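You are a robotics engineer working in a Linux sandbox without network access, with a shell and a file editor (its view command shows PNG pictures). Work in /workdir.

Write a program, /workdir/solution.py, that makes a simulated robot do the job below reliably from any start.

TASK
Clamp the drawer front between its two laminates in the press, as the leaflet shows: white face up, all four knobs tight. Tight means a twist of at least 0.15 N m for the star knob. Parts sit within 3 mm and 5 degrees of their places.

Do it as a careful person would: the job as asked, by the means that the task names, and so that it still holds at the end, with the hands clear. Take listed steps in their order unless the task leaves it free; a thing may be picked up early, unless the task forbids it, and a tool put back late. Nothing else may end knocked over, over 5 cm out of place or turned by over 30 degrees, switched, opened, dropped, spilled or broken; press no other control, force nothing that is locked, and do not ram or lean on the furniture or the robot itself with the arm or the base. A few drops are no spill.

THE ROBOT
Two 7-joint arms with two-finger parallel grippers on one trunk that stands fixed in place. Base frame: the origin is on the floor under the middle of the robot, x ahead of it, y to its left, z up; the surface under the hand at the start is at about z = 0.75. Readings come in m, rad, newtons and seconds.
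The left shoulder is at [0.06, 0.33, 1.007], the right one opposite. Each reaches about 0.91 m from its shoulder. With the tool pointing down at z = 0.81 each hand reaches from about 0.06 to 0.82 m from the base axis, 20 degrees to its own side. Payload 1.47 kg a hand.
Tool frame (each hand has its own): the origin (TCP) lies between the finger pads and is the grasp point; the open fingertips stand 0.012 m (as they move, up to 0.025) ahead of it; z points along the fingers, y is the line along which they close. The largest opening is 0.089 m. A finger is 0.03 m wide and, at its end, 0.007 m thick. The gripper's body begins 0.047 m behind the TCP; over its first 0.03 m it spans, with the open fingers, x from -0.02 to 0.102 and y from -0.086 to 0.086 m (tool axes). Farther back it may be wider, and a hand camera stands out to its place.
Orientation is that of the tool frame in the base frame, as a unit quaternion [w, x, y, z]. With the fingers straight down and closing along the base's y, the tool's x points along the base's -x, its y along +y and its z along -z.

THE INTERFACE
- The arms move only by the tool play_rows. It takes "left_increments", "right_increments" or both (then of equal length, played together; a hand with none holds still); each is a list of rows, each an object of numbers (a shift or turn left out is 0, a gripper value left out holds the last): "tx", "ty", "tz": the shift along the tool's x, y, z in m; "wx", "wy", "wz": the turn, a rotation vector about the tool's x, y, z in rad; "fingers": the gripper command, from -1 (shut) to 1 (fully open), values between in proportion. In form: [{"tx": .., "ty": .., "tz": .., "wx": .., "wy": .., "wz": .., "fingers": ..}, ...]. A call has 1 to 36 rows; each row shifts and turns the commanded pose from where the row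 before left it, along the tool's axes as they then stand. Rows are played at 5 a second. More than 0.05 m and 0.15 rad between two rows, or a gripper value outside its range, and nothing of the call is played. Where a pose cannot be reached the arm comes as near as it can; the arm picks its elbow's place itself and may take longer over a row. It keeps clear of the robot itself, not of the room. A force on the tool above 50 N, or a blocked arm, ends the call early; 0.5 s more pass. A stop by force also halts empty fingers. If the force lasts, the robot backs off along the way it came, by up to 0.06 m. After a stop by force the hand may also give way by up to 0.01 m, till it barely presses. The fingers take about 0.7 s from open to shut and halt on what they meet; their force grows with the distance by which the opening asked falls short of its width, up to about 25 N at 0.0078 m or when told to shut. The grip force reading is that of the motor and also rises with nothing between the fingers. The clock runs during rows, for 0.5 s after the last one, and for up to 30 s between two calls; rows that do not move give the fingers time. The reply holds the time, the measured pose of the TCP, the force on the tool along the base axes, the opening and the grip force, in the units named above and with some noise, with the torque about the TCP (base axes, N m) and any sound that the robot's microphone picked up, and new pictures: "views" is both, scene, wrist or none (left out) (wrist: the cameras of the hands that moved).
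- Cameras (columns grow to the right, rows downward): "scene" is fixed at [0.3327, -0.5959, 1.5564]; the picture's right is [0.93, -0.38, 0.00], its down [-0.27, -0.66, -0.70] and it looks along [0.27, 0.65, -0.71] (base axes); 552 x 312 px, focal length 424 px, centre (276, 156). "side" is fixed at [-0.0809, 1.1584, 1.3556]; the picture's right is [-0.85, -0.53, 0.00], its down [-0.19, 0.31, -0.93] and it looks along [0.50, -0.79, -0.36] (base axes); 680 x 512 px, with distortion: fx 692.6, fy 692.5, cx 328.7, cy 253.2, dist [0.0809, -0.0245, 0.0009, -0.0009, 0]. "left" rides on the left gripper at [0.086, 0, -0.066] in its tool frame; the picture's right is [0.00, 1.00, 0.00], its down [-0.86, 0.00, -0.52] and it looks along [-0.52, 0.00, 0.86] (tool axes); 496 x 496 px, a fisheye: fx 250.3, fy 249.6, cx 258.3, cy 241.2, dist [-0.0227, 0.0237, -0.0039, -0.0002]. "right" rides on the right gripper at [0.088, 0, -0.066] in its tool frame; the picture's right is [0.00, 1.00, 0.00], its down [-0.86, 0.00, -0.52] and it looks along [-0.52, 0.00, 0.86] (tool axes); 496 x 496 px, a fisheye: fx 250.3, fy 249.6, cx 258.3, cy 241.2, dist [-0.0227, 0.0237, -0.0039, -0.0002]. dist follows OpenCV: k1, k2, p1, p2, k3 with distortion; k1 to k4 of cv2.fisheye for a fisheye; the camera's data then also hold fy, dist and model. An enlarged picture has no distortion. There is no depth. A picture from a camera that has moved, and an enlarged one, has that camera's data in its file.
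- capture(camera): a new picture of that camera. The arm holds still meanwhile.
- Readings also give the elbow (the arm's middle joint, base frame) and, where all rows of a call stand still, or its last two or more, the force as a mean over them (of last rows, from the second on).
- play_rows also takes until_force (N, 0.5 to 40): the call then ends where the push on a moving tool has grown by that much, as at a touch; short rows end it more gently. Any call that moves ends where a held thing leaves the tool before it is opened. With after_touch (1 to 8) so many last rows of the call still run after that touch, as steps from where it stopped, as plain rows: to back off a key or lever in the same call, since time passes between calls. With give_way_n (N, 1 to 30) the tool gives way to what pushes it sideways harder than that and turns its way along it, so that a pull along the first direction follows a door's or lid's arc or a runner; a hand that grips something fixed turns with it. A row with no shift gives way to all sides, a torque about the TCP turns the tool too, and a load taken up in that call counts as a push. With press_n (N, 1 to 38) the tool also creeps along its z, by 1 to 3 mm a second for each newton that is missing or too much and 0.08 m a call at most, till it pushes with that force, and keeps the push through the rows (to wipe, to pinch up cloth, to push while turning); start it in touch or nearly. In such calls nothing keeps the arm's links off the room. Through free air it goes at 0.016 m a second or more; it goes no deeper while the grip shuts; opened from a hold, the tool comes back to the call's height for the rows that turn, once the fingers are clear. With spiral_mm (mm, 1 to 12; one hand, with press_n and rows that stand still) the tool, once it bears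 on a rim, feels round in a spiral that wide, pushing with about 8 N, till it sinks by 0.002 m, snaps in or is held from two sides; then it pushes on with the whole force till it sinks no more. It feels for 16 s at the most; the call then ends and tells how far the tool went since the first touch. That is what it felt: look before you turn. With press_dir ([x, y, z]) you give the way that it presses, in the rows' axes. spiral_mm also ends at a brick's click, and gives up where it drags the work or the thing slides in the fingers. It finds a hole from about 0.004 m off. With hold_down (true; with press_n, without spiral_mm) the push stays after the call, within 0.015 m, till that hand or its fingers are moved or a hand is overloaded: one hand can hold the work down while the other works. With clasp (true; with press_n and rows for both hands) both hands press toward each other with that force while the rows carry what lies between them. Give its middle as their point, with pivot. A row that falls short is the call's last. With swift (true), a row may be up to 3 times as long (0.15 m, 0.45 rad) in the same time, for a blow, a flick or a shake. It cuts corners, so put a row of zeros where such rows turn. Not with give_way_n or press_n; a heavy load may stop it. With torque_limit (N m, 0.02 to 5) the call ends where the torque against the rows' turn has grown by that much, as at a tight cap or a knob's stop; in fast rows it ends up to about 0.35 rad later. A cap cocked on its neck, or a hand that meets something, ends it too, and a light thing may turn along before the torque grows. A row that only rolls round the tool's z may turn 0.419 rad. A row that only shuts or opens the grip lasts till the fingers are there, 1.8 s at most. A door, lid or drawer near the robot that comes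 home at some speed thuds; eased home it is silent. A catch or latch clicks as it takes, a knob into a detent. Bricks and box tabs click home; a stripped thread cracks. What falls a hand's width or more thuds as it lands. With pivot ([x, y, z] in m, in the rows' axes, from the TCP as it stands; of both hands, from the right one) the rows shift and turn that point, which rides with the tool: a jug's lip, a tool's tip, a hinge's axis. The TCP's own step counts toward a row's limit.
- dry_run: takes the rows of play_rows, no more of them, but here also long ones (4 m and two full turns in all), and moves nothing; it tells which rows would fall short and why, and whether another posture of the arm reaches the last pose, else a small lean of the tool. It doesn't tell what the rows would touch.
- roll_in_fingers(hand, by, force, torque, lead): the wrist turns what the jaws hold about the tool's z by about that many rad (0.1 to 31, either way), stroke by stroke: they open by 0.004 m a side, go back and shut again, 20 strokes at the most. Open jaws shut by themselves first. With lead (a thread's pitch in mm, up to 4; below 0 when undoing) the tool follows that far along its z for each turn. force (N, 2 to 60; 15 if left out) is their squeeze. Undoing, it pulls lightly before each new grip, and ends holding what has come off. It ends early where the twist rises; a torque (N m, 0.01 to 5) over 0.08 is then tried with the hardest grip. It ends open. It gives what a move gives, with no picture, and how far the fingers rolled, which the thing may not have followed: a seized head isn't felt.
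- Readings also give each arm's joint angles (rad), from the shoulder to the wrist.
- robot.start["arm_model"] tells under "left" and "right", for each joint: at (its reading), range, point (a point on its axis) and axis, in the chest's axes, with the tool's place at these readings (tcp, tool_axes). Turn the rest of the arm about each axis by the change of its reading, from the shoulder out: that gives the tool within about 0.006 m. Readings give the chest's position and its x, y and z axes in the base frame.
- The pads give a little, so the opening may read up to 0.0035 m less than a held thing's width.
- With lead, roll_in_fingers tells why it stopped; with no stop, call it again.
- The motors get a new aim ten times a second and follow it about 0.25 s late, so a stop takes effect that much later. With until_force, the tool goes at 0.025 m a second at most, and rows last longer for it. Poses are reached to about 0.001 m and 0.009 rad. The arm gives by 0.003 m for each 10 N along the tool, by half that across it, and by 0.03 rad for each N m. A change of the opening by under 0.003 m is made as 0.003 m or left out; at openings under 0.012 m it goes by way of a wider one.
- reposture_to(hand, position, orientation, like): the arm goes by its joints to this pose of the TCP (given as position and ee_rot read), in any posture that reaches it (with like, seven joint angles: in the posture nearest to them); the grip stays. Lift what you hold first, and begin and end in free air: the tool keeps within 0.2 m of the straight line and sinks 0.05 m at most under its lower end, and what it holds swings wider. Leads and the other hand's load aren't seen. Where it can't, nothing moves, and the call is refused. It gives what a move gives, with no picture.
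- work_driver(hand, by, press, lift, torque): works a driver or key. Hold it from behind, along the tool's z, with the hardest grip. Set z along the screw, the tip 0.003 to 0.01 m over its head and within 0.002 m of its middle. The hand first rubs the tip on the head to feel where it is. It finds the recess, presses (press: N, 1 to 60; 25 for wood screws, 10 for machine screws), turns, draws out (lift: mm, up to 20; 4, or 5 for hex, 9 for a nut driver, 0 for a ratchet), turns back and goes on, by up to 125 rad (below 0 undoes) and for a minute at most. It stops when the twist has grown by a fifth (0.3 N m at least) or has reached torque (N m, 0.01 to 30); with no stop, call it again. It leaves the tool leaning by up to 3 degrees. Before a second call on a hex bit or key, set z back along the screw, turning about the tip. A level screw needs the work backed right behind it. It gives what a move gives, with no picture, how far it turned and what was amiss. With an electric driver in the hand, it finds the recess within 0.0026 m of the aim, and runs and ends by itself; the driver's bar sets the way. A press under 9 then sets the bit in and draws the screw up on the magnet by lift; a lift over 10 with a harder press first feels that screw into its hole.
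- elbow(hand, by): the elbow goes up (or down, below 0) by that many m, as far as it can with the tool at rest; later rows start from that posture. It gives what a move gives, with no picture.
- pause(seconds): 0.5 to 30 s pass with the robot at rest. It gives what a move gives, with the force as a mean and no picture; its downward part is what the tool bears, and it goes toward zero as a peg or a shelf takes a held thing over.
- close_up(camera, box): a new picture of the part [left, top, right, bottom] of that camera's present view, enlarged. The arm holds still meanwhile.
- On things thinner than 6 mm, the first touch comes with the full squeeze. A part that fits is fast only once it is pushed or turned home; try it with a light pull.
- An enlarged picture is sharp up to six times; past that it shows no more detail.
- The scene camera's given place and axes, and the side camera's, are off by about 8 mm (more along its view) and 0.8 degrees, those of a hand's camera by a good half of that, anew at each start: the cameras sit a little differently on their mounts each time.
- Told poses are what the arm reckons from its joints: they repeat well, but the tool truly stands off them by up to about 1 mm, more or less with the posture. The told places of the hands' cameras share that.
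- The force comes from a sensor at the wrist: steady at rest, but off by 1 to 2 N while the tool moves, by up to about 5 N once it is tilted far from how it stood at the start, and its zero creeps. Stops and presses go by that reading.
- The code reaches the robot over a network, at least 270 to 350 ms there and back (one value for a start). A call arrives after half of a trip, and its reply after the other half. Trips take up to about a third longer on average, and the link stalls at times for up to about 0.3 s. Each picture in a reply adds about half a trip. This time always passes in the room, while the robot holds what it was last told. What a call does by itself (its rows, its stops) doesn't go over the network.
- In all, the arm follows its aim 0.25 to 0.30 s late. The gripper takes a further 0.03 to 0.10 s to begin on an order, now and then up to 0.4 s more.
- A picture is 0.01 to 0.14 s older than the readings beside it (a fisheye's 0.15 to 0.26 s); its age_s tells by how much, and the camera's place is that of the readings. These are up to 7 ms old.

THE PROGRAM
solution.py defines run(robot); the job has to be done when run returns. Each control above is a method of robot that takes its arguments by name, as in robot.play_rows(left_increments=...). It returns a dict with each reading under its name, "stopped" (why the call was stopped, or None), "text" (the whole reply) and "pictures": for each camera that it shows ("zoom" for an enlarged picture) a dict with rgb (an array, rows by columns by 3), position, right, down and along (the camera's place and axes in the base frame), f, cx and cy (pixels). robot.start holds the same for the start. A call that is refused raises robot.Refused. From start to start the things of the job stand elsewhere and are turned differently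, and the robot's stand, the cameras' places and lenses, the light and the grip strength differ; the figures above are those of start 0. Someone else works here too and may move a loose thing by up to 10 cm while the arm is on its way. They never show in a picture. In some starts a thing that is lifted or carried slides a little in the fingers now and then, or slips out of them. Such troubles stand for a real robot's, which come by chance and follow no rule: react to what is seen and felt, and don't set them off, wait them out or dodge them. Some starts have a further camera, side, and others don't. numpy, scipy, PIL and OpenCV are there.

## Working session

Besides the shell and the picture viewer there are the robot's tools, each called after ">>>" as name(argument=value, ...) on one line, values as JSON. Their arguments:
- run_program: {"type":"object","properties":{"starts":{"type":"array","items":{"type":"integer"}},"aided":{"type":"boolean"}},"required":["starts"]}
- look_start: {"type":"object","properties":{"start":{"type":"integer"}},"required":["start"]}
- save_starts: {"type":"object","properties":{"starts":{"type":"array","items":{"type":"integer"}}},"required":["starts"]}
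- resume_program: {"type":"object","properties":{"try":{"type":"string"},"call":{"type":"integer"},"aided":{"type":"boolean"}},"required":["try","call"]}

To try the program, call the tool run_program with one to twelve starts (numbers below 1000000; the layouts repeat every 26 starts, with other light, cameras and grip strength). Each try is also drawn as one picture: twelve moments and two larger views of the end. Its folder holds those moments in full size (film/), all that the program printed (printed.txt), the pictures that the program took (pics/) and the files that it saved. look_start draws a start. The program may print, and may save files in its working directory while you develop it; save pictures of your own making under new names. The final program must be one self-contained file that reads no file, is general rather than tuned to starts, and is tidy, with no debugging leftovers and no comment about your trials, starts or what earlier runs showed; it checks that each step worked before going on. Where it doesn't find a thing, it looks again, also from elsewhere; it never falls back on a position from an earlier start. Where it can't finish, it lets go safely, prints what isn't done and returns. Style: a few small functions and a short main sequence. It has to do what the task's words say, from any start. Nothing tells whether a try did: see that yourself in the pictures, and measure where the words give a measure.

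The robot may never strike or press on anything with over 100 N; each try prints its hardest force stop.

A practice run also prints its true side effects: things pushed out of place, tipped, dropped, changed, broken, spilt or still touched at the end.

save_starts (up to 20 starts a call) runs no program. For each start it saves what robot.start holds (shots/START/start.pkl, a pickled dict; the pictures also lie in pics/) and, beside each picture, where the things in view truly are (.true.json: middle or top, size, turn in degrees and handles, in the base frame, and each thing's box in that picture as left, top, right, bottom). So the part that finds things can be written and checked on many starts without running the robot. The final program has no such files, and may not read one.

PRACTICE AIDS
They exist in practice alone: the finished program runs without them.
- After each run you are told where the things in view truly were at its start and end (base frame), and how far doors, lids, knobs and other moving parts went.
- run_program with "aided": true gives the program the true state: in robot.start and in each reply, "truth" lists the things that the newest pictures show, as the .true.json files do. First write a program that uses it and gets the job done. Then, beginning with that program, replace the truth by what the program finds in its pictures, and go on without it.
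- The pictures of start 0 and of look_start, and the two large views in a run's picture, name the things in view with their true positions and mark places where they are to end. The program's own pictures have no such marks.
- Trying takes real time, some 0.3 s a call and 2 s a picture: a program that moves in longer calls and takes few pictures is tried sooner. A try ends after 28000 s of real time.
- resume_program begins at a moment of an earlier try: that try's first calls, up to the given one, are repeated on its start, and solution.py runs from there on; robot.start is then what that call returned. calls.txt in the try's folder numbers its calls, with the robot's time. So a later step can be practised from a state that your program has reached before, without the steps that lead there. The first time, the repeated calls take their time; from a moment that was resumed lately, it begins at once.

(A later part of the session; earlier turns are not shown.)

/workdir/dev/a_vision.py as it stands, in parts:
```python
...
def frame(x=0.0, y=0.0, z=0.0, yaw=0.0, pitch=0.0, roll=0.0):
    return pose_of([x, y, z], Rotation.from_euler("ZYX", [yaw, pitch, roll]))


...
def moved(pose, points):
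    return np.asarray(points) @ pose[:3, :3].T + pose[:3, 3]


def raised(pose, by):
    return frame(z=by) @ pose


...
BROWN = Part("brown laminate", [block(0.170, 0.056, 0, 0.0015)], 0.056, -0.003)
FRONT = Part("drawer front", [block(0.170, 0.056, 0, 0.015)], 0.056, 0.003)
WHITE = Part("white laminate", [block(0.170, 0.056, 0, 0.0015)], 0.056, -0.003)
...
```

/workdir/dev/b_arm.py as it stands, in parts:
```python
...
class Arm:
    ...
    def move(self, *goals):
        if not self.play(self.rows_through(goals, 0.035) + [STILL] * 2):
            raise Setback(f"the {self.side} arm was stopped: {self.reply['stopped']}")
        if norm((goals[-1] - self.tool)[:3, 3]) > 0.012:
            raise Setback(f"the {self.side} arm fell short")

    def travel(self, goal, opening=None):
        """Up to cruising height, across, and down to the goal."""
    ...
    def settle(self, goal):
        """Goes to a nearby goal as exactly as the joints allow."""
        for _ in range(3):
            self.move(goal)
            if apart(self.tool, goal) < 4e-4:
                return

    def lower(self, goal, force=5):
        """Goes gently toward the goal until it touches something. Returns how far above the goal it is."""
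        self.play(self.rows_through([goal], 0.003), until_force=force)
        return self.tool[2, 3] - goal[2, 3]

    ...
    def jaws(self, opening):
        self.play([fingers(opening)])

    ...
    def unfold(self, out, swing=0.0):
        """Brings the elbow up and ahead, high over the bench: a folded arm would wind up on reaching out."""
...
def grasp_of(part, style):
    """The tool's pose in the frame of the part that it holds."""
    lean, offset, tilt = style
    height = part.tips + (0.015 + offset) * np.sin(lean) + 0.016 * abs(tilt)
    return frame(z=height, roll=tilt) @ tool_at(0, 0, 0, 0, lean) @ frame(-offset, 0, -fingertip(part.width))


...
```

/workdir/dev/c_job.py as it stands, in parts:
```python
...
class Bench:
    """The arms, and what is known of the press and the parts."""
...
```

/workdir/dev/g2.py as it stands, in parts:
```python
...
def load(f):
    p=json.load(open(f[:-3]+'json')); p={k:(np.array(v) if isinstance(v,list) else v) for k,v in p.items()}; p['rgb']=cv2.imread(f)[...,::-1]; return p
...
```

```bash
cd /workdir && cat dev/d_dbg.py dev/e2.py mk.sh; ls runs | tail -30
```

```text
# ---- DEBUG
import pickle as _pk, time as _time
np.set_printoptions(precision=4,suppress=True,linewidth=200)
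_n=[0]
def ps(T): return '(%.4f %.4f %.4f y%.1f p%.1f r%.1f)'%(*T[:3,3],*Rotation.from_matrix(T[:3,:3]).as_euler('ZYX',degrees=True))
_look=Arm.look
def _look2(self,points,margin):
    v=_look(self,points,margin); _n[0]+=1; v.n=_n[0]
    import sys
    f=sys._getframe(1); f=f.f_back if f.f_code.co_name=='look_round' else f
    _pk.dump(dict(rgb=cv2.imencode('.png',(v.image**2).round().astype(np.uint8))[1],told=v.told,mount=self.mount,tool=v.tool,opening=v.opening,focal=v.focal,centre=v.centre,side=self.side,by=f.f_code.co_name,points=np.mean(points,0),t=self.reply['t']),open('v%03d.pkl'%v.n,'wb'))
    return v
Arm.look=_look2
_cal=calibrate
def calibrate(s):
    r=_cal(s); log('cal',len(s),untwist(r[0])*1000,ps(r[1]),'%.2f'%r[2]); return r
def wrap(owner,name,after):
    f=getattr(owner,name) if owner else globals()[name]
    def g(*a,**k):
        r=f(*a,**k); after(r,*a,**k); return r
    setattr(owner,name,g) if owner else globals().__setitem__(name,g)
_LOG=open('log.txt','w')
def log(*a): print(*a,file=_LOG,flush=True)
def mm(T): return str((untwist(T)*[1e3,1e3,1e3,57.3,57.3,57.3]).round(1))
import sys as _sys
def caller(n=3): return _sys._getframe(n).f_code.co_name
def _a(r,view,part,start,*a,**k):
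    if caller() not in('detect','spot_press','<listcomp>'): log('   fit',caller(),'v%d'%view.n,part.name,'%.2f'%r.score,mm(inv(start)@r.pose),ps(r.pose))
wrap(None,'fit',_a)
def _a(r,view,part,centre,*a,**k):
    if r or caller()=='look_again': log('   det',caller(),'v%d'%view.n,part.name,['%.2f'%t.score+ps(t.pose)[:28] for t in r])
wrap(None,'detect',_a)
wrap(None,'choose',lambda r,b,part,seat:log('PLAN t%.0f'%r.arm.reply['t'],part.name,seat[:3,3],r.arm.side,r.thing.part.name,ps(r.thing.pose),'tool',ps(r.thing.pose@r.grasp),'direct',r.direct,r.roomy))
wrap(Arm,'lower',lambda r,s,g,*a:log('   lower',caller(),'left %.1f'%(r*1e3),'xy',((s.tool-g)[:2,3]*1e3).round(1),s.reply[s.side+'_force'],s.opening,(s.reply['stopped'] or '')[:60]))
wrap(Arm,'settle',lambda r,s,g:log('   settle',mm(inv(g)@s.tool),'swing %.2f spare %.3f'%(s.swing(g),s.spare(g)),s.reply[s.side+'_joint angles']))
wrap(Arm,'feel_in',lambda r,s:log('   SPIRAL',s.reply['stopped'],[l for l in s.reply['text'].split('\n') if 'since' in l]))
def _a(r,s,reply):
    ex={k:v for k,v in reply.items() if not any(k.endswith(e) for e in ('position','ee_rot','force','torque','width','angles','elbow','axes','z of')) and not k.startswith('stopped') and k not in('t','text','pictures','truth','stopped','arm_model')}
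    if ex or (reply['stopped'] and 'as much as' not in reply['stopped'] and 'torque grew' not in reply['stopped']): log('   !! t%.0f'%reply['t'],s.side,ps(s.tool),s.opening,str(ex)[:300],reply['stopped'])
wrap(Arm,'note',_a)
wrap(None,'turn_knob',lambda r,b,k,*a:log('TURN',k.pose[:3,3],a,r,'t%.0f'%max(x.reply['t'] for x in b.arms)))
wrap(Arm,'unfold',lambda r,s,*a:log('   unfold',s.side,a,s.reply[s.side+'_joint angles']))
def save_state(bench,name):
    L=lambda ts:[(t.part.name,t.pose,t.score) for t in ts]
    _pk.dump(dict(press=bench.press,loose=L(bench.loose),fitted=L(bench.fitted),arms=[(a.lens,a.seat,a.mount,a.parked) for a in bench.arms],t=max(a.reply['t'] for a in bench.arms)),open(name+'.pkl','wb'))
def load_state(robot,path):
    d=_pk.load(open('/workdir/runs/'+path+'.pkl','rb')); P={p.name:p for p in LEVELS}
    robot.start['pictures']={'left':d['arms'][0][0],'right':d['arms'][1][0]}
    b=Bench(robot); b.press=d['press']; b.loose,b.fitted=[[Thing(P[n],p,s) for n,p,s in d[k]] for k in('loose','fitted')]
    for a,x in zip(b.arms,d['arms']): a.lens,a.seat,a.mount,a.parked=x
    return b
def run(robot):
    t0=_time.time()
    bench=Bench(robot)
    for arm in bench.arms: arm.unfold(0.3*arm.sign); arm.park()
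    find_press(bench)
    for arm in bench.arms[::-1]: calibrate_arm(bench,arm)
    for p in tiles(bench): review(bench,p)
    for t in sorted(bench.loose,key=lambda t:t.part.name): log('KNOWN',t.part.name,ps(t.pose),'%.2f'%t.score)
    try:
        for part,seat in STEPS: save_state(bench,'s%d'%len(bench.fitted)); install(bench,part,seat)
        save_state(bench,'s14')
    except (Unfinished,Setback) as e: print('UNFINISHED',e,len(bench.fitted)); save_state(bench,'end')
    print('real %.0f'%(_time.time()-t0))
cat dev/a_vision.py dev/b_arm.py dev/c_job.py dev/d_dbg.py dev/${1:-e2}.py > solution.py; python3 -c "import solution"; rm -f log.txt
011_start47
011_start48
011_start50
012_start0
012_start13
012_start38
012_start50
012_start6
012_start8
013_start0
014_start0
014_start13
014_start38
014_start50
014_start6
014_start8
015_start13
016_start13
017_start53
017_start54
017_start55
017_start56
017_start57
017_start61
017_start62
017_start63
017_start66
017_start69
017_start70
017_start73
```

```bash
cd /workdir/runs && for s in 62 70 73; do echo "=== $s"; grep -v "det review" 017_start$s/log.txt | tail -16 | cut -c1-330; done
```

```text
=== 62
   settle [ 0.4  0.1  0.6 -0.5 -0.2 -0.1] swing -0.09 spare 0.027 [0.728, 0.88, 0.288, 1.054, -0.344, 0.869, 0.262]
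   lower seat_by_feel left 25.8 xy [1.3 0.4] [0.3, 0.2, 0.5] 0.0204 stopped in row 5 (right hand): the force on the tool changed
   !! t516 right (0.5472 0.2589 0.8836 y44.8 p-22.8 r-179.8) 0.0204 {'the right tool went since the first touch': [-0.001, -0.0018, -0.0249]} stopped in row 5 (right hand): it sank and bears again, or is held from two sides; the commanded pose is now the measured one
   SPIRAL stopped in row 5 (right hand): it sank and bears again, or is held from two sides; the commanded pose is now the measured one ['the right tool went since the first touch: [-0.001, -0.0018, -0.0249]']
   fit confirm v60 spacer 0.90 [-0.8 -0.5 -0.  -0.  -0.  -0.1] (0.5478 0.2591 0.8540 y30.0 p-0.0 r-0.0)
PLAN t476 spacer [ 0.048 -0.045  0.086] left spacer (0.5670 -0.1537 0.7680 y-0.6 p0.0 r0.0) tool (0.5690 -0.1557 0.7970 y-45.6 p-11.5 r180.0) direct True True
   unfold left (np.float64(-0.7618843332904011), np.float64(-0.03409860617564142)) [0.445, 0.11, 0.333, 1.735, -0.04, 1.304, -0.007]
   det look_again v61 spacer ['0.80(0.5682 -0.1545 0.7680 y0.2 ']
   settle [ 0.2  0.1  0.   0.  -0.  -0.1] swing -0.02 spare 0.056 [0.553, 0.836, 0.304, 1.299, -0.288, 0.845, 0.129]
   lower pick left -0.7 xy [ 0.  -0.1] [-0.2, 0.3, 0.3] 0.0356 
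   fit in_hand v62 spacer 0.88 [-0.9 -0.  -0.2 -0.2 -0.3 -0. ] (0.6441 0.1693 0.9056 y29.8 p0.1 r0.1)
   fit sight_press v63 stud 0.55 [-0.6 -0.7  0.   0.  -0.   0. ] (0.6438 0.1694 0.7680 y0.1 p-0.0 r0.0)
   settle [-0.6 -0.7  0.2  0.1  0.4 -0.2] swing 0.01 spare 0.135 [0.127, 0.379, 0.157, 1.775, -0.084, 0.794, 0.065]
   lower seat_by_feel left 23.7 xy [-0.   0.1] [0.3, 0.3, -0.3] 0.0204 stopped in row 5 (left hand): the force on the tool changed 
   !! t576 left (0.6442 0.1685 0.8796 y-14.6 p-13.3 r-179.2) 0.0204 {'the left tool went since the first touch': [-0.0029, -0.0011, -0.0009]} None
   SPIRAL None ['the left tool went since the first touch: [-0.0029, -0.0011, -0.0009]']
=== 70
   fit in_hand v59 spacer 0.75 [ 0.5 -0.3 -0.5 -0.1  0.   0. ] (0.5473 0.2092 0.9051 y15.3 p0.1 r0.0)
   fit sight_press v60 stud 0.52 [-0.9 -1.1  0.   0.  -0.   0. ] (0.5471 0.2088 0.7680 y0.1 p-0.0 r0.0)
   settle [ 0.3  0.2 -0.2  0.1 -0.1 -0.2] swing -0.05 spare 0.021 [0.696, 0.867, 0.265, 0.998, -0.237, 1.1, 0.147]
   lower seat_by_feel left 1.6 xy [0.6 0. ] [0.5, 0.0, 1.4] 0.0205 
   fit confirm v61 spacer 0.86 [-0.6 -1.5  0.  -0.  -0.  -0. ] (0.5479 0.2083 0.8540 y15.1 p-0.0 r-0.0)
PLAN t553 spacer [ 0.048 -0.045  0.086] left spacer (0.5894 -0.1478 0.7680 y0.1 p0.0 r0.0) tool (0.5915 -0.1498 0.7970 y-44.9 p-11.5 r180.0) direct True True
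   unfold left (np.float64(-0.734255834184973), np.float64(-0.04919108489702584)) [0.309, 0.124, 0.457, 1.726, -0.056, 1.311, -0.007]
   det look_again v62 spacer ['0.65(0.5894 -0.1476 0.7680 y-0.2']
   settle [ 0.2  0.2 -0.1  0.   0.2 -0.3] swing -0.06 spare 0.045 [0.539, 0.878, 0.298, 1.225, -0.279, 0.871, 0.087]
   lower pick left -0.8 xy [0.5 0.2] [-0.3, -0.3, -0.1] 0.0357 
   fit in_hand v63 spacer 0.91 [-1.7  0.9 -0.4 -0.5 -0.7 -0. ] (0.6419 0.1196 0.9059 y30.0 p-0.9 r-0.7)
   fit sight_press v64 stud 0.63 [-1.6 -0.9  0.   0.  -0.  -0. ] (0.6427 0.1193 0.7680 y0.1 p-0.0 r0.0)
   settle [-0.3  0.  -0.2  0.1 -0.  -0.1] swing 0.09 spare 0.118 [0.206, 0.438, 0.169, 1.681, -0.119, 0.845, 0.166]
   lower seat_by_feel left 23.7 xy [-0.6  0.2] [-0.5, -0.4, -0.2] 0.0221 stopped in row 5 (left hand): the force on the tool changed 
   !! t640 left (0.6481 0.1171 0.8786 y-12.7 p-11.3 r-179.9) 0.0205 {'the left tool went since the first touch': [0.0011, -0.0012, -0.0015]} None
   SPIRAL None ['the left tool went since the first touch: [0.0011, -0.0012, -0.0015]']
=== 73
PLAN t606 spacer [ 0.048 -0.045  0.086] left spacer (0.4589 -0.1950 0.7500 y0.3 p0.0 r0.0) tool (0.4519 -0.1951 0.7765 y0.3 p0.0 r180.0) direct True True
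   unfold left (np.float64(-0.9297721483209804), np.float64(0.9344285348877648)) [0.489, 0.12, 0.475, 1.731, -0.063, 1.306, 0.983]
   det look_again v65 spacer ['0.73(0.4571 -0.1962 0.7500 y-0.0']
   settle [-0.1  0.1  0.3  0.2 -0.2  0.2] swing 0.93 spare 0.059 [0.661, 0.85, 0.405, 1.306, -0.346, 1.059, 1.11]
   lower pick left 0.5 xy [-0.2  0. ] [0.8, 0.1, -0.1] 0.0355 
   fit in_hand v66 spacer 0.82 [-1.2  0.2 -0.4  0.   0.3 -0. ] (0.6400 0.1221 0.9039 y-14.7 p0.4 r-0.3)
   fit sight_press v67 stud 0.68 [ 0.   0.5  0.  -0.  -0.  -0. ] (0.6428 0.1203 0.7680 y0.0 p-0.0 r-0.0)
   settle [-0.1  0.4 -0.4  0.1 -0.3  0.2] swing 0.09 spare 0.084 [0.061, 0.565, 0.38, 1.471, -0.223, 1.148, 0.213]
   lower seat_by_feel left 1.3 xy [ 0.7 -0.2] [-0.1, 0.3, 2.4] 0.0204 
   fit confirm v68 spacer 0.86 [ 0.6  0.2 -0.2  0.   0.   0.1] (0.6433 0.1199 0.8538 y-14.9 p0.0 r0.0)
PLAN t557 spacer [-0.048 -0.045  0.086] right spacer on edge (0.6566 -0.2203 0.7500 y78.9 p0.0 r0.0) tool (0.6561 -0.2313 0.7765 y86.9 p0.0 r180.0) direct False True
   unfold right (np.float64(0.1641348248313805), np.float64(1.3534143586620777)) [0.042, 0.106, 0.129, 1.735, -0.012, 1.302, -1.344]
   det look_again v69 spacer on edge ['0.41(0.6568 -0.2201 0.7500 y82.6']
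   settle [ 0.1  0.2 -0.1  0.2  0.   0.1] swing 1.42 spare 0.109 [0.024, 0.635, 0.171, 1.62, -0.129, 0.899, -1.337]
   lower pick left 0.0 xy [0.4 0.5] [0.1, 0.6, -0.2] 0.036 
   !! t668 right (0.4322 0.0951 0.9447 y53.3 p29.5 r179.9) 0.0204 {'right hand out of reach, approached as far as the arm can': 'row 17 (row 17: the arm is stretched; short by 0.023 m and 0.052 rad)'} None
```

```bash
cd /workdir/runs && for s in 54 66 69; do echo "=== $s"; grep -v "det review" 017_start$s/log.txt | tail -12 | cut -c1-330; done; ls 017_start54
```

```text
=== 54
   settle [ 0.3  0.3 -0.3  0.   0.  -0.2] swing -0.06 spare 0.165 [-0.056, 0.4, -0.002, 1.904, 0.002, 0.838, -0.054]
   lower pick left -0.3 xy [-0.4  0.2] [0.1, 0.2, 0.3] 0.0671 
   fit in_hand v34 drawer front 0.84 [ 0.3  0.1  0.6 -0.1  0.4  0.2] (0.5939 0.1166 0.8946 y-89.8 p0.4 r-0.3)
   fit sight_press v35 press without its bed 0.63 [ 0.3 -0.1 -0.   0.   0.   0. ] (0.5945 0.1162 0.7680 y0.1 p0.0 r0.0)
   settle [-0.2  0.3 -0.3  0.3 -0.2 -0.1] swing -1.19 spare 0.133 [0.119, 0.478, 0.302, 1.756, -0.169, 0.925, -1.08]
   lower seat_by_feel left 2.2 xy [ 0.  -0.8] [0.1, -0.1, 0.0] 0.0562 stopped in row 11 (left hand): the force on the tool changed
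   fit confirm v36 drawer front 0.89 [ 0.4  0.1  0.1 -0.   0.1 -0.4] (0.5944 0.1159 0.8016 y-90.4 p0.1 r-0.0)
PLAN t312 white laminate [0.     0.     0.0485] left white laminate (0.6034 0.4471 0.7780 y0.1 p0.0 r0.0) tool (0.6034 0.4471 0.7968 y0.1 p0.0 r180.0) direct True True
   det look_again v37 white laminate ['0.84(0.6038 0.4475 0.7780 y0.0 p']
   settle [ 0.3  0.3 -0.6  0.1  0.  -0.2] swing -0.21 spare 0.155 [-0.171, 0.443, -0.045, 1.855, 0.024, 0.843, -0.223]
   lower pick left -0.9 xy [-0.4  0.2] [0.1, -0.2, -0.4] 0.0671 
   !! t330 left (0.5952 0.1163 0.9149 y-89.8 p-0.2 r-179.9) 0.0468 {} stopped in row 18 (left hand): the held thing left the tool; the commanded pose is now the measured one
=== 66
   fit in_hand v34 drawer front 0.83 [ 0.3  0.3  0.8 -0.2  0.7 -0.1] (0.5937 0.0149 0.8953 y-90.2 p0.5 r-0.4)
   fit sight_press v35 press without its bed 0.58 [ 0.2 -0.4 -0.   0.   0.   0. ] (0.5950 0.0148 0.7680 y0.0 p0.0 r0.0)
   settle [-0.3  0.2  0.2 -0.1 -0.1  0.3] swing -1.04 spare 0.090 [0.241, 0.644, 0.377, 1.511, -0.255, 1.028, -0.894]
   lower seat_by_feel left 3.2 xy [0.2 0.2] [0.2, -0.3, 0.2] 0.0559 stopped in row 11 (left hand): the force on the tool changed
   fit confirm v36 drawer front 0.88 [-0.4  0.1  0.5  0.   0.1  0.4] (0.5949 0.0156 0.8020 y-89.6 p0.1 r0.0)
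PLAN t300 white laminate [0.     0.     0.0485] left white laminate (0.6042 0.3472 0.7780 y0.0 p0.0 r0.0) tool (0.6042 0.3472 0.7968 y0.0 p0.0 r180.0) direct True True
   det look_again v37 white laminate ['0.76(0.6050 0.3471 0.7780 y0.1 p']
   settle [-0.2 -0.   0.1 -0.2 -0.3  0.2] swing -0.03 spare 0.165 [-0.066, 0.414, 0.037, 1.902, -0.016, 0.831, -0.024]
   lower pick left 0.0 xy [-0.3  0. ] [0.3, -0.4, 0.1] 0.0672 
   fit in_hand v38 white laminate 0.84 [ 0.1  0.2  1.1  0.3  0.8 -0.1] (0.5943 0.0141 0.8932 y-90.3 p1.1 r0.1)
   fit sight_press v39 press without its bed 0.68 [-0.1 -0.5 -0.   0.   0.   0.1] (0.5947 0.0146 0.7680 y0.1 p0.0 r0.0)
   !! t323 left (0.5942 0.0152 0.8573 y-89.7 p-0.6 r180.0) 0.0451 {} stopped in row 4 (left hand): the held thing left the tool; the commanded pose is now the measured one
=== 69
   SPIRAL None ['the right tool went since the first touch: [-0.0028, -0.0031, -0.0006]']
   fit confirm v84 spacer 0.90 [ 0.4  0.5 -0.2 -0.   0.  -0.1] (0.6426 -0.0304 0.8538 y29.7 p0.0 r-0.0)
PLAN t726 spacer [-0.048 -0.045  0.086] right spacer on edge (0.4601 -0.2775 0.7500 y18.5 p0.0 r0.0) tool (0.4492 -0.2795 0.7765 y10.5 p0.0 r180.0) direct False False
   det look_again v85 spacer on edge ['0.53(0.4608 -0.2771 0.7500 y17.1']
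   settle [-0.1 -0.2  0.4 -0.1 -0.1 -0.1] swing 0.03 spare 0.319 [0.239, 0.031, -0.106, 2.515, 0.003, 0.597, -0.031]
   lower pick left 0.3 xy [0.4 0.4] [0.0, 0.3, 0.5] 0.0357 
   lower set_down left 3.5 xy [0.3 0.8] [0.0, -0.1, 1.3] 0.0203 stopped in row 10 (right hand): the force on the tool change
PLAN t751 spacer [-0.048 -0.045  0.086] right spacer (0.4160 -0.0380 0.7500 y0.0 p0.0 r0.0) tool (0.4160 -0.0380 0.7765 y45.0 p0.0 r180.0) direct True True
   det look_again v86 spacer ['0.58(0.4266 -0.0286 0.7500 y-0.2']
   settle [-0.4  0.3 -0.3  0.1 -0.1  0.4] swing 0.09 spare 0.238 [0.525, 0.257, 0.164, 2.213, -0.065, 0.679, -0.042]
   lower pick left 0.4 xy [-0.   0.1] [0.1, -0.2, 0.3] 0.0357 
   !! t770 right (0.4262 -0.0288 0.9301 y44.9 p-0.1 r180.0) 0.0119 {} stopped in row 5 (right hand): the held thing left the tool; the commanded pose is now the measured one
calls.txt
end.pkl
film
film.png
log.txt
pics
printed.txt
s0.pkl
s1.pkl
s2.pkl
solution.py
v001.pkl
v002.pkl
v003.pkl
v004.pkl
v005.pkl
v006.pkl
v007.pkl
v008.pkl
v009.pkl
v010.pkl
v011.pkl
v012.pkl
v013.pkl
v014.pkl
v015.pkl
v016.pkl
v017.pkl
v018.pkl
v019.pkl
v020.pkl
v021.pkl
v022.pkl
v023.pkl
v024.pkl
v025.pkl
v026.pkl
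v027.pkl
v028.pkl
v029.pkl
v030.pkl
v031.pkl
v032.pkl
v033.pkl
v034.pkl
v035.pkl
v036.pkl
v037.pkl
```

```bash
cd /workdir/runs && for s in 017_start* 014_start*; do echo "== $s"; grep "fit in_hand" $s/log.txt | sed -E 's/ +fit in_hand v[0-9]+ //; s/\(.*//' | awk '{printf "%s | ", $0} END {print ""}' | sed -E 's/ +/ /g; s/laminate//g; s/drawer //; s/red //' | cut -c1-700; done
```

```text
== 017_start53
brown  0.78 [1.1 0.5 0.8 0. 0. 0.3] | front 0.82 [-1. 0.6 0.1 0.3 0.8 -0.1] | white  0.87 [ 0. 0.5 1.2 -0.8 0.3 0. ] | block 0.86 [ 1. -0.7 0.1 -0.2 0.4 0.1] | bar 0.86 [-0.2 -0.3 0.7 0. 0. 0. ] | bar 0.85 [ 0.6 -0.1 -0.1 0.1 0.2 0.1] | spacer 0.80 [-0.1 -0.5 -0.1 -0.2 0.1 0. ] | spacer 0.74 [-0.3 -0.2 -0.4 -0.6 0.1 0. ] | spacer 0.82 [-0.9 -0.5 -0.4 0.1 0.2 -0. ] | spacer 0.83 [-1.3 -0.9 -0.5 0.3 -0.6 -0. ] | knob 0.83 [ 0.4 0.4 0.4 -0.2 -0.2 0.2] | knob 0.77 [-0.1 -0.1 -0.4 -0. -0.3 -0.5] | knob 0.72 [ 0.2 0.5 0.3 -0.1 -0. 0.3] | knob 0.83 [ 0.2 -0.5 -0.1 -0.1 0.2 0.2] | 
== 017_start54
brown  0.79 [-0.4 0.4 0.5 0. 0. 0.1] | front 0.84 [ 0.3 0.1 0.6 -0.1 0.4 0.2] | 
== 017_start55
brown  0.83 [-0.2 0.3 1.3 0.1 -0.1 -0.1] | front 0.81 [ 0.2 0.2 0.2 -0.4 0.1 -0.1] | white  0.90 [-0.6 0.7 0.5 0. -0. 0.1] | block 0.84 [ 0.1 0. 0.4 0. 0.4 -0.3] | bar 0.85 [ 0.2 -0.1 0. 0. 0.4 -0. ] | bar 0.85 [ 0.5 0.3 -0.4 -0. 0. 0.1] | spacer 0.87 [ 0.1 -0.1 -0.5 -0.2 0.2 -0. ] | spacer 0.78 [-0.9 -0.2 -0.6 -0. -0.8 -0. ] | spacer 0.82 [-0.6 -0.1 -0.7 -0.1 0.1 0. ] | spacer 0.76 [-0.7 0.5 -0.7 0.1 -0.8 -0. ] | knob 0.83 [ 0.4 0. 0.2 -0.4 -0.1 0.2] | knob 0.87 [-0.1 -0. 0.2 -0. -0.4 0.1] | knob 0.82 [-0.1 -1.5 -0.3 -0.3 0.2 0.5] | 
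== 017_start56
brown  0.81 [ 0.3 0.2 0.9 0. -0.2 0.1] | front 0.80 [-0.1 0.1 0.6 0.7 0.3 0.2] | white  0.89 [ 0.8 0.3 1.2 0. 0.2 -0. ] | block 0.85 [-0.5 -0.1 0.4 0.2 0.5 -0.1] | 
== 017_start57
brown  0.80 [ 0.2 -0.2 0.7 0.2 0.3 -0. ] | front 0.82 [ 0.9 -0.2 0.8 0.1 0.8 0. ] | white  0.86 [-0.7 -0.4 0.5 -0.1 0.8 0.3] | block 0.82 [-0.2 0.2 0.2 0.6 0.8 0. ] | bar 0.87 [ 0.1 0.1 0. -0. 0.1 0.3] | bar 0.84 [-0.8 -0.4 -0.2 0. 0.2 0. ] | spacer 0.87 [-0.3 -0.8 0. -0.1 0.2 0. ] | spacer 0.75 [-0.7 -0.7 -0.7 0.4 -0.7 0. ] | spacer 0.82 [ 0.3 -0.8 -0.7 -0. 0.1 -0. ] | spacer 0.75 [-0.7 -0.5 -0.6 -0. -0.7 0. ] | knob 0.79 [-0.4 -0. 0. -0.3 -0.2 0.2] | knob 0.74 [-1.5 0.7 -0.1 -0.1 0.4 0.6] | knob 0.76 [-0.4 -0.5 -0. 0.1 0.3 -0.1] | knob 0.82 [-0.2 -0.2 -0.5 -0.3 0.1 0.2] | 
== 017_start61
brown  0.79 [ 0.7 0.4 0.2 0.5 -0.2 0. ] | front 0.74 [-0.5 -0.4 0.2 0.2 0.8 0.1] | white  0.91 [-0.2 0.1 0.1 0.4 -0.5 0.1] | block 0.84 [-0.5 -0. 0.2 0.2 0.3 -0. ] | bar 0.85 [-0.7 0. -0.3 -0. -0.1 -0.1] | bar 0.85 [-0.3 -0.1 1.2 0.1 0.5 0.2] | spacer 0.89 [-0.7 -0.2 -0.1 -0.1 0.1 -0. ] | spacer 0.82 [-1.2 -0.3 -0.4 0.2 -0.7 0. ] | spacer 0.82 [-0.8 -0.2 -0.1 0.1 -0.4 0. ] | spacer 0.81 [-1.6 -0.5 -0.5 -0.2 0. 0. ] | knob 0.84 [-0.2 0. 0. -0.4 -0.2 0.2] | knob 0.82 [ 0.6 -0.2 -0.6 -0. -0.7 -0.1] | 
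== 017_start62
brown  0.79 [-0.1 -0.2 0.7 -0. 0.1 -0.1] | front 0.79 [-0.7 0. 0.9 0.3 0.3 0.1] | white  0.89 [ 0.2 -0.3 0.6 -0. 0.1 -0.2] | block 0.81 [ 0.1 -0.4 -0.3 -0.1 0.3 0.2] | bar 0.86 [-0.1 -0.4 0.6 0. 0.1 0.2] | bar 0.87 [ 0.6 -0.2 -0.7 0. -0.3 0.2] | spacer 0.83 [-0.4 -0.3 -0.1 -0.1 0.1 0. ] | spacer 0.78 [-0.7 -0.7 -0.5 -0.1 0.2 0. ] | spacer 0.88 [-0.9 -0. -0.2 -0.2 -0.3 -0. ] | 
== 017_start63
brown  0.82 [ 0.1 -0.1 0. -0.4 0.4 0.1] | front 0.80 [-0. -0.2 0.7 0. 0.6 0.2] | white  0.86 [ 0.3 -0.2 0.5 -0.1 0.3 -0. ] | block 0.85 [-0.6 -0.2 0.5 0.1 0.9 0.3] | bar 0.84 [-0. -0.3 0.6 0.1 0.4 0.2] | bar 0.88 [ 0. -0.4 0.1 0. -0.1 0.2] | spacer 0.87 [ 0. -0.2 -0.4 0. 0. -0. ] | spacer 0.82 [-0.3 -0.1 -0. -0.2 0.3 0. ] | spacer 0.87 [-0.5 0.6 -0.3 -0.4 -0.1 0. ] | spacer 0.87 [-0.1 0.8 -0.7 -0.5 0.1 0. ] | knob 0.85 [ 0.2 -0.6 0.2 -0.1 -0.1 0.2] | knob 0.79 [-0.1 -0.2 -0.2 -0.1 0.2 0.1] | knob 0.82 [-0.1 -0.1 0.4 0.2 0.1 0.1] | knob 0.86 [ 0.3 0.2 0.3 0. -0.2 0.2] | 
== 017_start66
brown  0.78 [-0.4 0.2 1.1 0.1 0.4 0.2] | front 0.83 [ 0.3 0.3 0.8 -0.2 0.7 -0.1] | white  0.84 [ 0.1 0.2 1.1 0.3 0.8 -0.1] | 
== 017_start69
brown  0.80 [-0. -0.2 0.3 0.1 0.2 0.2] | front 0.87 [-0.9 -0.2 -0.1 -0.1 0.4 0.2] | white  0.90 [ 0. -0.5 0.5 0.1 -0.1 -0.1] | block 0.82 [-0.8 0.5 -1.2 -0.3 0. 0.2] | bar 0.84 [ 0.4 0.3 0.4 -0.2 0.1 0. ] | bar 0.83 [0.1 0.2 0.3 0. 0.3 0.1] | spacer 0.79 [-0.4 0.4 -0.3 -0.1 -0. 0. ] | spacer 0.81 [-1.4 0.3 -0.5 -0.1 0.1 0. ] | spacer 0.78 [-0.6 0.2 -0.6 -0.1 -0.7 -0. ] | 
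== 017_start70
brown  0.80 [-0.6 -0.2 0.5 -0.1 -0.1 -0. ] | front 0.83 [-0.1 0.1 0.2 0.1 -0. 0.2] | white  0.91 [-0.1 0.4 0.5 0.3 -0.4 -0.3] | block 0.82 [-0.7 -0.1 -0.6 0.1 -0.5 0.1] | bar 0.90 [-0.6 -0.5 0.3 0. 0.2 0.1] | bar 0.85 [-0. 0.5 0.4 -0. 0.1 0.2] | spacer 0.86 [-1. 0.4 -0.4 -0.1 0. 0. ] | spacer 0.75 [ 0.5 -0.3 -0.5 -0.1 0. 0. ] | spacer 0.91 [-1.7 0.9 -0.4 -0.5 -0.7 -0. ] | 
== 017_start73
brown  0.79 [-0.8 -0. 0.8 -0.2 0.3 -0.1] | front 0.78 [-0.3 0.4 1.2 -0.2 0.2 0.1] | white  0.90 [-0.6 0.3 0.7 0.3 0.2 -0.2] | block 0.85 [ 0.1 0. 0.1 -0.4 0.4 0. ] | bar 0.87 [-0.2 -0.1 1.2 -0. 0.6 0.2] | bar 0.85 [-0.3 0.2 0.9 -0. -0.4 0.2] | spacer 0.87 [-0.4 -0.3 -0.2 -0.2 -0. 0. ] | spacer 0.87 [-0.6 0.9 -0.4 -0.6 -0.6 0. ] | spacer 0.82 [-1.2 0.2 -0.4 0. 0.3 -0. ] | 
== 014_start0
brown  0.78 [ 0.4 -0.1 0.3 -0.3 -0.5 0. ] | front 0.81 [ 0.4 0.2 0.6 0. 0.3 -0.1] | white  0.86 [ 0.5 -0.1 1.6 -0.4 -0. 0.1] | 
== 014_start13
brown  0.82 [ 0.4 -0.3 0.4 -0.1 0. -0.2] | front 0.76 [-0. -0.6 0.7 0.3 1.3 0.5] | white  0.90 [ 0.5 -0.1 0.4 0.3 -0.1 -0.2] | block 0.86 [ 0. -0.4 -0.6 -0.2 0.1 -0.2] | bar 0.83 [ 1.1 -0.2 -0.2 -0. -0. 0. ] | bar 0.86 [-0.5 0.1 0.4 -0. 0.3 0. ] | spacer 0.85 [ 0.4 0.4 -0.4 -0.1 0.2 -0. ] | spacer 0.75 [-0.7 0.1 -0.5 0.1 -0.7 -0. ] | spacer 0.81 [ 0. 1. 0. 0.3 0.1 -0. ] | spacer 0.75 [-0.7 0.4 -0.3 0.1 -0.5 0. ] | knob 0.82 [-0.3 0. -0. -0.5 -0.2 -0.4] | knob 0.87 [ 0.4 -0.2 0.1 0.1 -0.4 0.1] | knob 0.81 [-0.3 -0.7 -0.4 -0.3 0.3 0.2] | knob 0.83 [-0.4 0.4 0.5 -0.1 0.1 0.1] | 
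== 014_start38
brown  0.84 [-0.5 0.5 -0.2 -0.2 -0.2 -0. ] | front 0.79 [-0.2 -0.1 0. 0.2 0.2 0.2] | white  0.91 [ 0.9 0.3 0.1 0.2 -0. 0.3] | block 0.83 [-0.2 0.4 -0.1 0.4 0.2 -0.1] | bar 0.87 [-0. 0.1 0.3 -0. -0.1 -0.1] | bar 0.85 [-0.1 -0.1 -0. 0. 0.1 0. ] | 
== 014_start50
brown  0.79 [ 0. 0.3 -0.1 0. -0.1 -0.1] | front 0.85 [ 0.4 -0.2 0.9 0.4 -0.3 -0. ] | white  0.91 [-0.5 0.2 0.6 -0.1 0.1 -0.1] | block 0.82 [-0.1 -0. 0.6 0.4 0.3 -0.1] | bar 0.86 [-0.5 0. 0.4 -0. 0.2 0. ] | 
== 014_start6
brown  0.66 [0.1 0.1 0.2 0.1 0.5 0.1] | front 0.85 [0.3 0.8 0.6 0.1 0.1 0.3] | white  0.90 [0. 0.2 0.5 0.2 0.5 0.1] | block 0.79 [-0.6 -0.3 0.1 0.1 0.7 -0. ] | bar 0.84 [ 0.4 0.1 0. -0. -0.1 0. ] | bar 0.86 [-0. -0.1 0.4 0.2 0.4 0.2] | spacer 0.87 [-0.3 -0.9 -0.2 -0.2 0.1 0. ] | spacer 0.75 [ 0. -0.6 -0.5 0.1 -0.6 -0. ] | spacer 0.77 [-0.2 0. -0.8 -0.5 -0.7 -0. ] | 
== 014_start8
```

```bash
cd /workdir/runs && tail -8 017_start54/calls.txt | cut -c1-400; tail -5 017_start66/calls.txt | cut -c1-400;  for s in 62 70; do tail -6 017_start$s/calls.txt | cut -c1-300; cat 017_start$s/printed.txt | tail -3; done
```

```text
125 312.0 s close_up
126 316.9 s play_rows
127 317.2 s close_up
128 319.0 s play_rows
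129 322.3 s play_rows
130 324.1 s play_rows
131 325.6 s play_rows
132 330.1 s play_rows
124 315.5 s play_rows
125 320.2 s play_rows
126 320.6 s close_up
127 321.2 s close_up
128 323.0 s play_rows
253 553.9 s play_rows
254 555.3 s play_rows
255 557.1 s play_rows
256 576.1 s play_rows
257 577.9 s play_rows
258 579.5 s play_rows
Trying again: the left arm fell short.
UNFINISHED the left arm fell short 8
real 1008
275 616.9 s play_rows
276 618.4 s play_rows
277 620.2 s play_rows
278 639.5 s play_rows
279 641.6 s play_rows
280 643.2 s play_rows
Trying again: the left arm fell short.
UNFINISHED the left arm fell short 8
real 1089
```

```bash
cd /workdir && ls; ls dev; ls shots | head -3; python3 - <<'E'
import json,glob
f=sorted(glob.glob('shots/0/pics/*scene.true.json')+glob.glob('shots/*/pics/*scene*.true.json'))[0]
d=json.load(open(f)); print(f,type(d))
for t in (d if isinstance(d,list) else d.get('things',d)): print(str(t)[:260])
E
grep -v "det review" runs/014_start8/log.txt | tail -6 | cut -c1-250; tail -6 runs/014_start8/calls.txt
```

```text
dev
mk.sh
pics
runs
shots
solution.py
start0
v
a_vision.py
b_arm.py
ba.py
base.py
c_job.py
d_dbg.py
e1.py
e2.py
e3.py
e4.py
g2.py
geo.py
h1.py
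lay.py
mont.py
p1.py
p2.py
p3.py
s1.py
s2.py
t1.py
t2.py
t3.py
t4.py
t5.py
t6.py
t7.py
t8.py
tr.py
truth.py
vt.py
0
1
10
shots/0/pics/000_scene.true.json <class 'dict'>
{'name': 'brown backing laminate', 'centre': [0.605, 0.275, 0.779], 'size': [0.17, 0.056, 0.002], 'yaw': 0.0, 'tilt': 0, 'foot_top_z': [0.778, 0.779], 'box': [241, 108, 279, 125]}
{'name': 'plywood drawer front', 'centre': [0.605, 0.361, 0.785], 'size': [0.17, 0.056, 0.015], 'yaw': 0.0, 'tilt': 0, 'foot_top_z': [0.778, 0.793], 'box': [239, 87, 268, 108]}
{'name': 'white face laminate', 'centre': [0.605, 0.447, 0.779], 'size': [0.17, 0.056, 0.002], 'yaw': 0.0, 'tilt': 0, 'foot_top_z': [0.778, 0.779], 'box': [238, 75, 258, 90]}
{'name': 'red pressing block', 'centre': [0.605, -0.045, 0.787], 'size': [0.17, 0.056, 0.018], 'yaw': 0.0, 'tilt': 0, 'foot_top_z': [0.778, 0.796], 'box': [253, 182, 331, 226]}
{'name': 'clamping bar', 'centre': [0.63, -0.114, 0.777], 'size': [0.126, 0.022, 0.018], 'yaw': -177.0, 'tilt': 0, 'foot_top_z': [0.768, 0.786], 'box': [287, 211, 342, 242]}
{'name': 'clamping bar', 'centre': [0.741, -0.228, 0.777], 'size': [0.126, 0.022, 0.018], 'yaw': -92.0, 'tilt': 0, 'foot_top_z': [0.768, 0.786], 'box': [366, 225, 407, 281]}
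{'name': 'steel spacer', 'centre': [0.484, -0.178, 0.773], 'size': [0.022, 0.022, 0.01], 'yaw': -32.0, 'tilt': 0, 'foot_top_z': [0.768, 0.778], 'box': [257, 267, 268, 279]}
{'name': 'steel spacer', 'centre': [0.605, -0.169, 0.773], 'size': [0.022, 0.022, 0.01], 'yaw': -76.0, 'tilt': 0, 'foot_top_z': [0.768, 0.778], 'box': [309, 245, 320, 256]}
{'name': 'steel spacer', 'centre': [0.57, -0.231, 0.773], 'size': [0.022, 0.022, 0.01], 'yaw': -142.0, 'tilt': 0, 'foot_top_z': [0.768, 0.778], 'box': [306, 275, 318, 288]}
{'name': 'steel spacer', 'centre': [0.701, -0.17, 0.773], 'size': [0.022, 0.022, 0.01], 'yaw': 70.0, 'tilt': 0, 'foot_top_z': [0.768, 0.778], 'box': [350, 232, 360, 243]}
{'name': 'star knob', 'centre': [0.725, 0.22, 0.779], 'size': [0.038, 0.038, 0.022], 'yaw': -90.0, 'tilt': 0, 'foot_top_z': [0.768, 0.79], 'box': [288, 115, 301, 128]}
{'name': 'star knob', 'centre': [0.725, 0.15, 0.779], 'size': [0.038, 0.038, 0.022], 'yaw': -90.0, 'tilt': 0, 'foot_top_z': [0.768, 0.79], 'box': [298, 131, 312, 144]}
{'name': 'star knob', 'centre': [0.725, 0.08, 0.779], 'size': [0.038, 0.038, 0.022], 'yaw': -90.0, 'tilt': 0, 'foot_top_z': [0.768, 0.79], 'box': [308, 148, 324, 162]}
{'name': 'star knob', 'centre': [0.725, 0.01, 0.779], 'size': [0.038, 0.038, 0.022], 'yaw': -90.0, 'tilt': 0, 'foot_top_z': [0.768, 0.79], 'box': [320, 167, 336, 181]}
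{'name': 'laminate chip', 'centre': [0.39, -0.165, 0.751], 'size': [0.025, 0.01, 0.001], 'yaw': -30.0, 'tilt': 0, 'foot_top_z': [0.75, 0.751], 'box': [211, 285, 224, 292]}
{'name': 'laminate press', 'centre': [0.595, 0.115, 0.823], 'size': [0.2, 0.132, 0.11], 'yaw': -90.0, 'tilt': 0, 'foot_top_z': [0.768, 0.878], 'box': [241, 114, 303, 197]}
   settle [-0.1  0.3  0.2 -0.2  0.1 -0.3] swing 0.10 spare 0.163 [-0.52, 0.525, 0.693, 1.885, -0.424, 0.881, 0.384]
   !! t214 left (0.6053 0.2757 0.7962 y-0.3 p-0.0 r179.8) 0.0688 {"left joints allow a turn about the tool's z of": [3.84, -3.491]} None
   lower pick left -0.6 xy [ 0.3 -0.2] [0.1, -0.2, -0.1] 0.0688 
   !! t216 left (0.6051 0.2761 0.7967 y-0.3 p0.1 r-179.9) 0.056 {"left joints allow a turn about the tool's z of": [3.84, -3.491]} None
   !! t217 left (0.6047 0.2755 0.8172 y-0.3 p0.0 r180.0) 0.056 {"left joints allow a turn about the tool's z of": [3.84, -2.967]} None
   !! t221 left (0.5975 0.1431 0.9437 y-75.0 p0.3 r179.8) 0.0468 {"left joints allow a turn about the tool's z of": [2.618, -4.014], 'stopped in row 15 (left hand)': 'the held thing left the tool; the commanded pose is now the measured one'} stopped 
65 209.4 s close_up
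66 211.2 s play_rows
67 214.5 s play_rows
68 215.7 s play_rows
69 217.2 s play_rows
70 220.9 s play_rows
```

View /workdir/runs/017_start54/film.png

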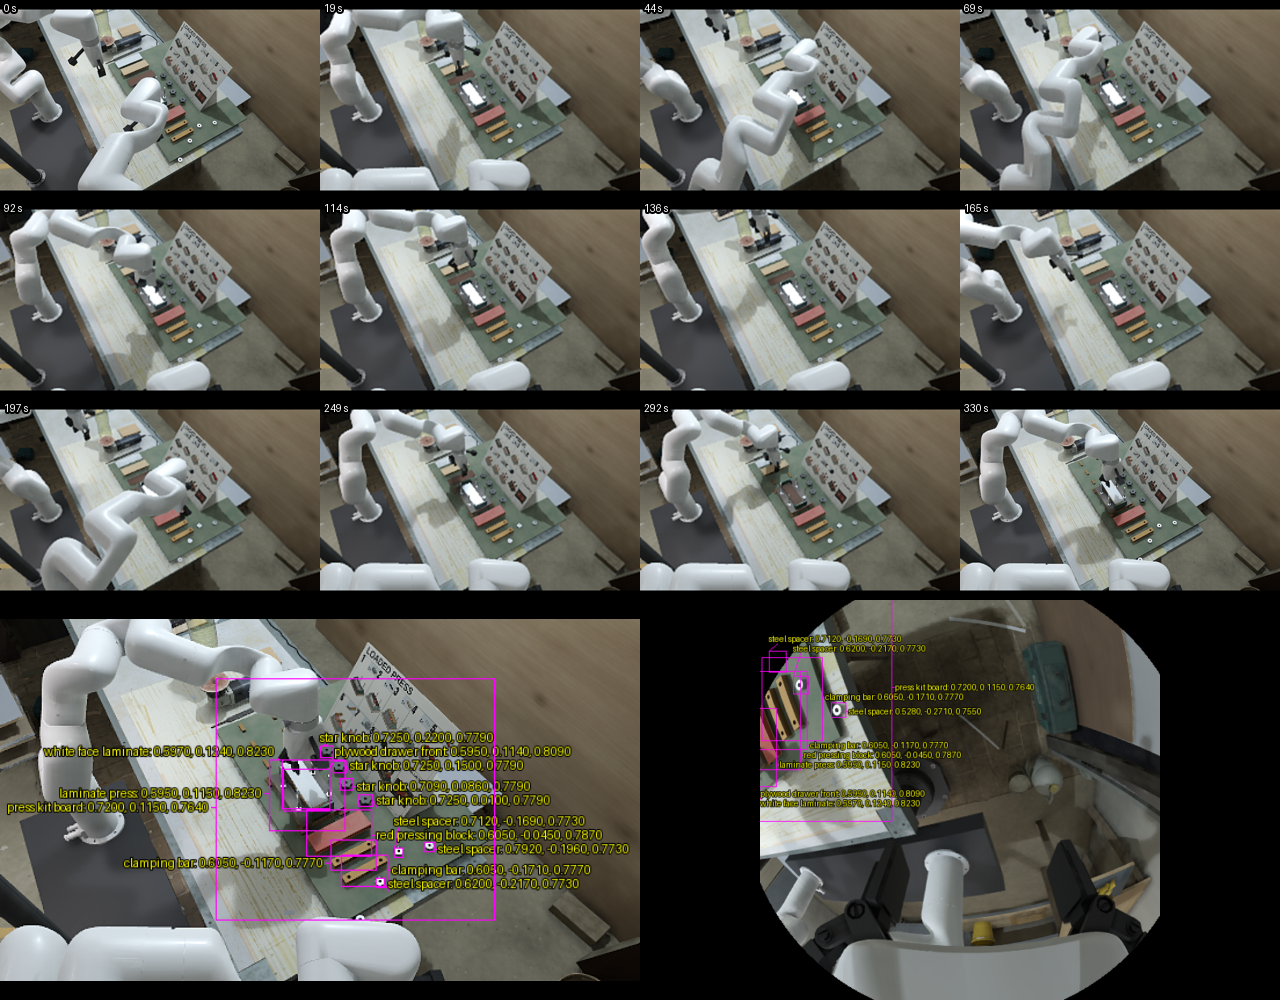

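```bash
cd /workdir && cat > dev/e5.py <<'E'
def truth_of(reply,name):
    tr=reply.get('truth'); 
    if isinstance(tr,dict): tr=tr.get('things',tr)
    for t in tr:
        if name in t['name']: return t
def run(robot):
    bench=Bench(robot); arm=bench.arms[0]
    arm.unfold(0.3)
    start=robot.start
    for name,part,tips in (('brown',BROWN,-0.003),('plywood',FRONT,0.003),('white',WHITE,-0.003)):
        t=truth_of(start,name); part.tips=tips
        P=frame(*t['centre'][:2],0.778,0.0)
        g=grasp_of(part,(0,0,0)); tool=P@g
        arm.travel(raised(tool,0.05),0.069)
        t=truth_of(robot.capture(camera='left'),name)
        if t is None: print(name,'not seen'); continue
        tool=frame(*t['centre'][:2],0.778,np.radians((t['yaw']+90)%180-90))@g
        arm.settle(raised(tool,0.03)); arm.lower(tool); arm.jaws(0.047)
        t0=arm.reply['t']; out=[]
        try:
            for k in range(7):
                arm.move(raised(tool,0.15)); arm.move(raised(tool,0.15)@frame(0.05,0,0,0.8),raised(tool,0.15),raised(tool,0.03))
                r=robot.capture(camera='left'); t=truth_of(r,name)
                out.append(str((moved(inv(arm.tool),t['centre'])*1000).round().astype(int).tolist()+[t['tilt']]).replace(' ',''))
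            arm.lower(raised(tool,-0.002),3)
        except Setback as e:
            out.append('DROP after %.1f s at z %.3f %s'%(arm.reply['t']-t0,arm.tool[2,3],str(e)[25:70]))
            t=truth_of(robot.capture(camera='left'),name); out.append(str(t and (t['centre'],t['yaw'],t['tilt'])))
        print(name,'t%.0f'%t0,'grip',arm.reply['left_grasp_force'],' '.join(out))
        arm.jaws(0.069); arm.move(raised(arm.tool,0.06))
E
sh mk.sh e5
```

```text
(no output)
```

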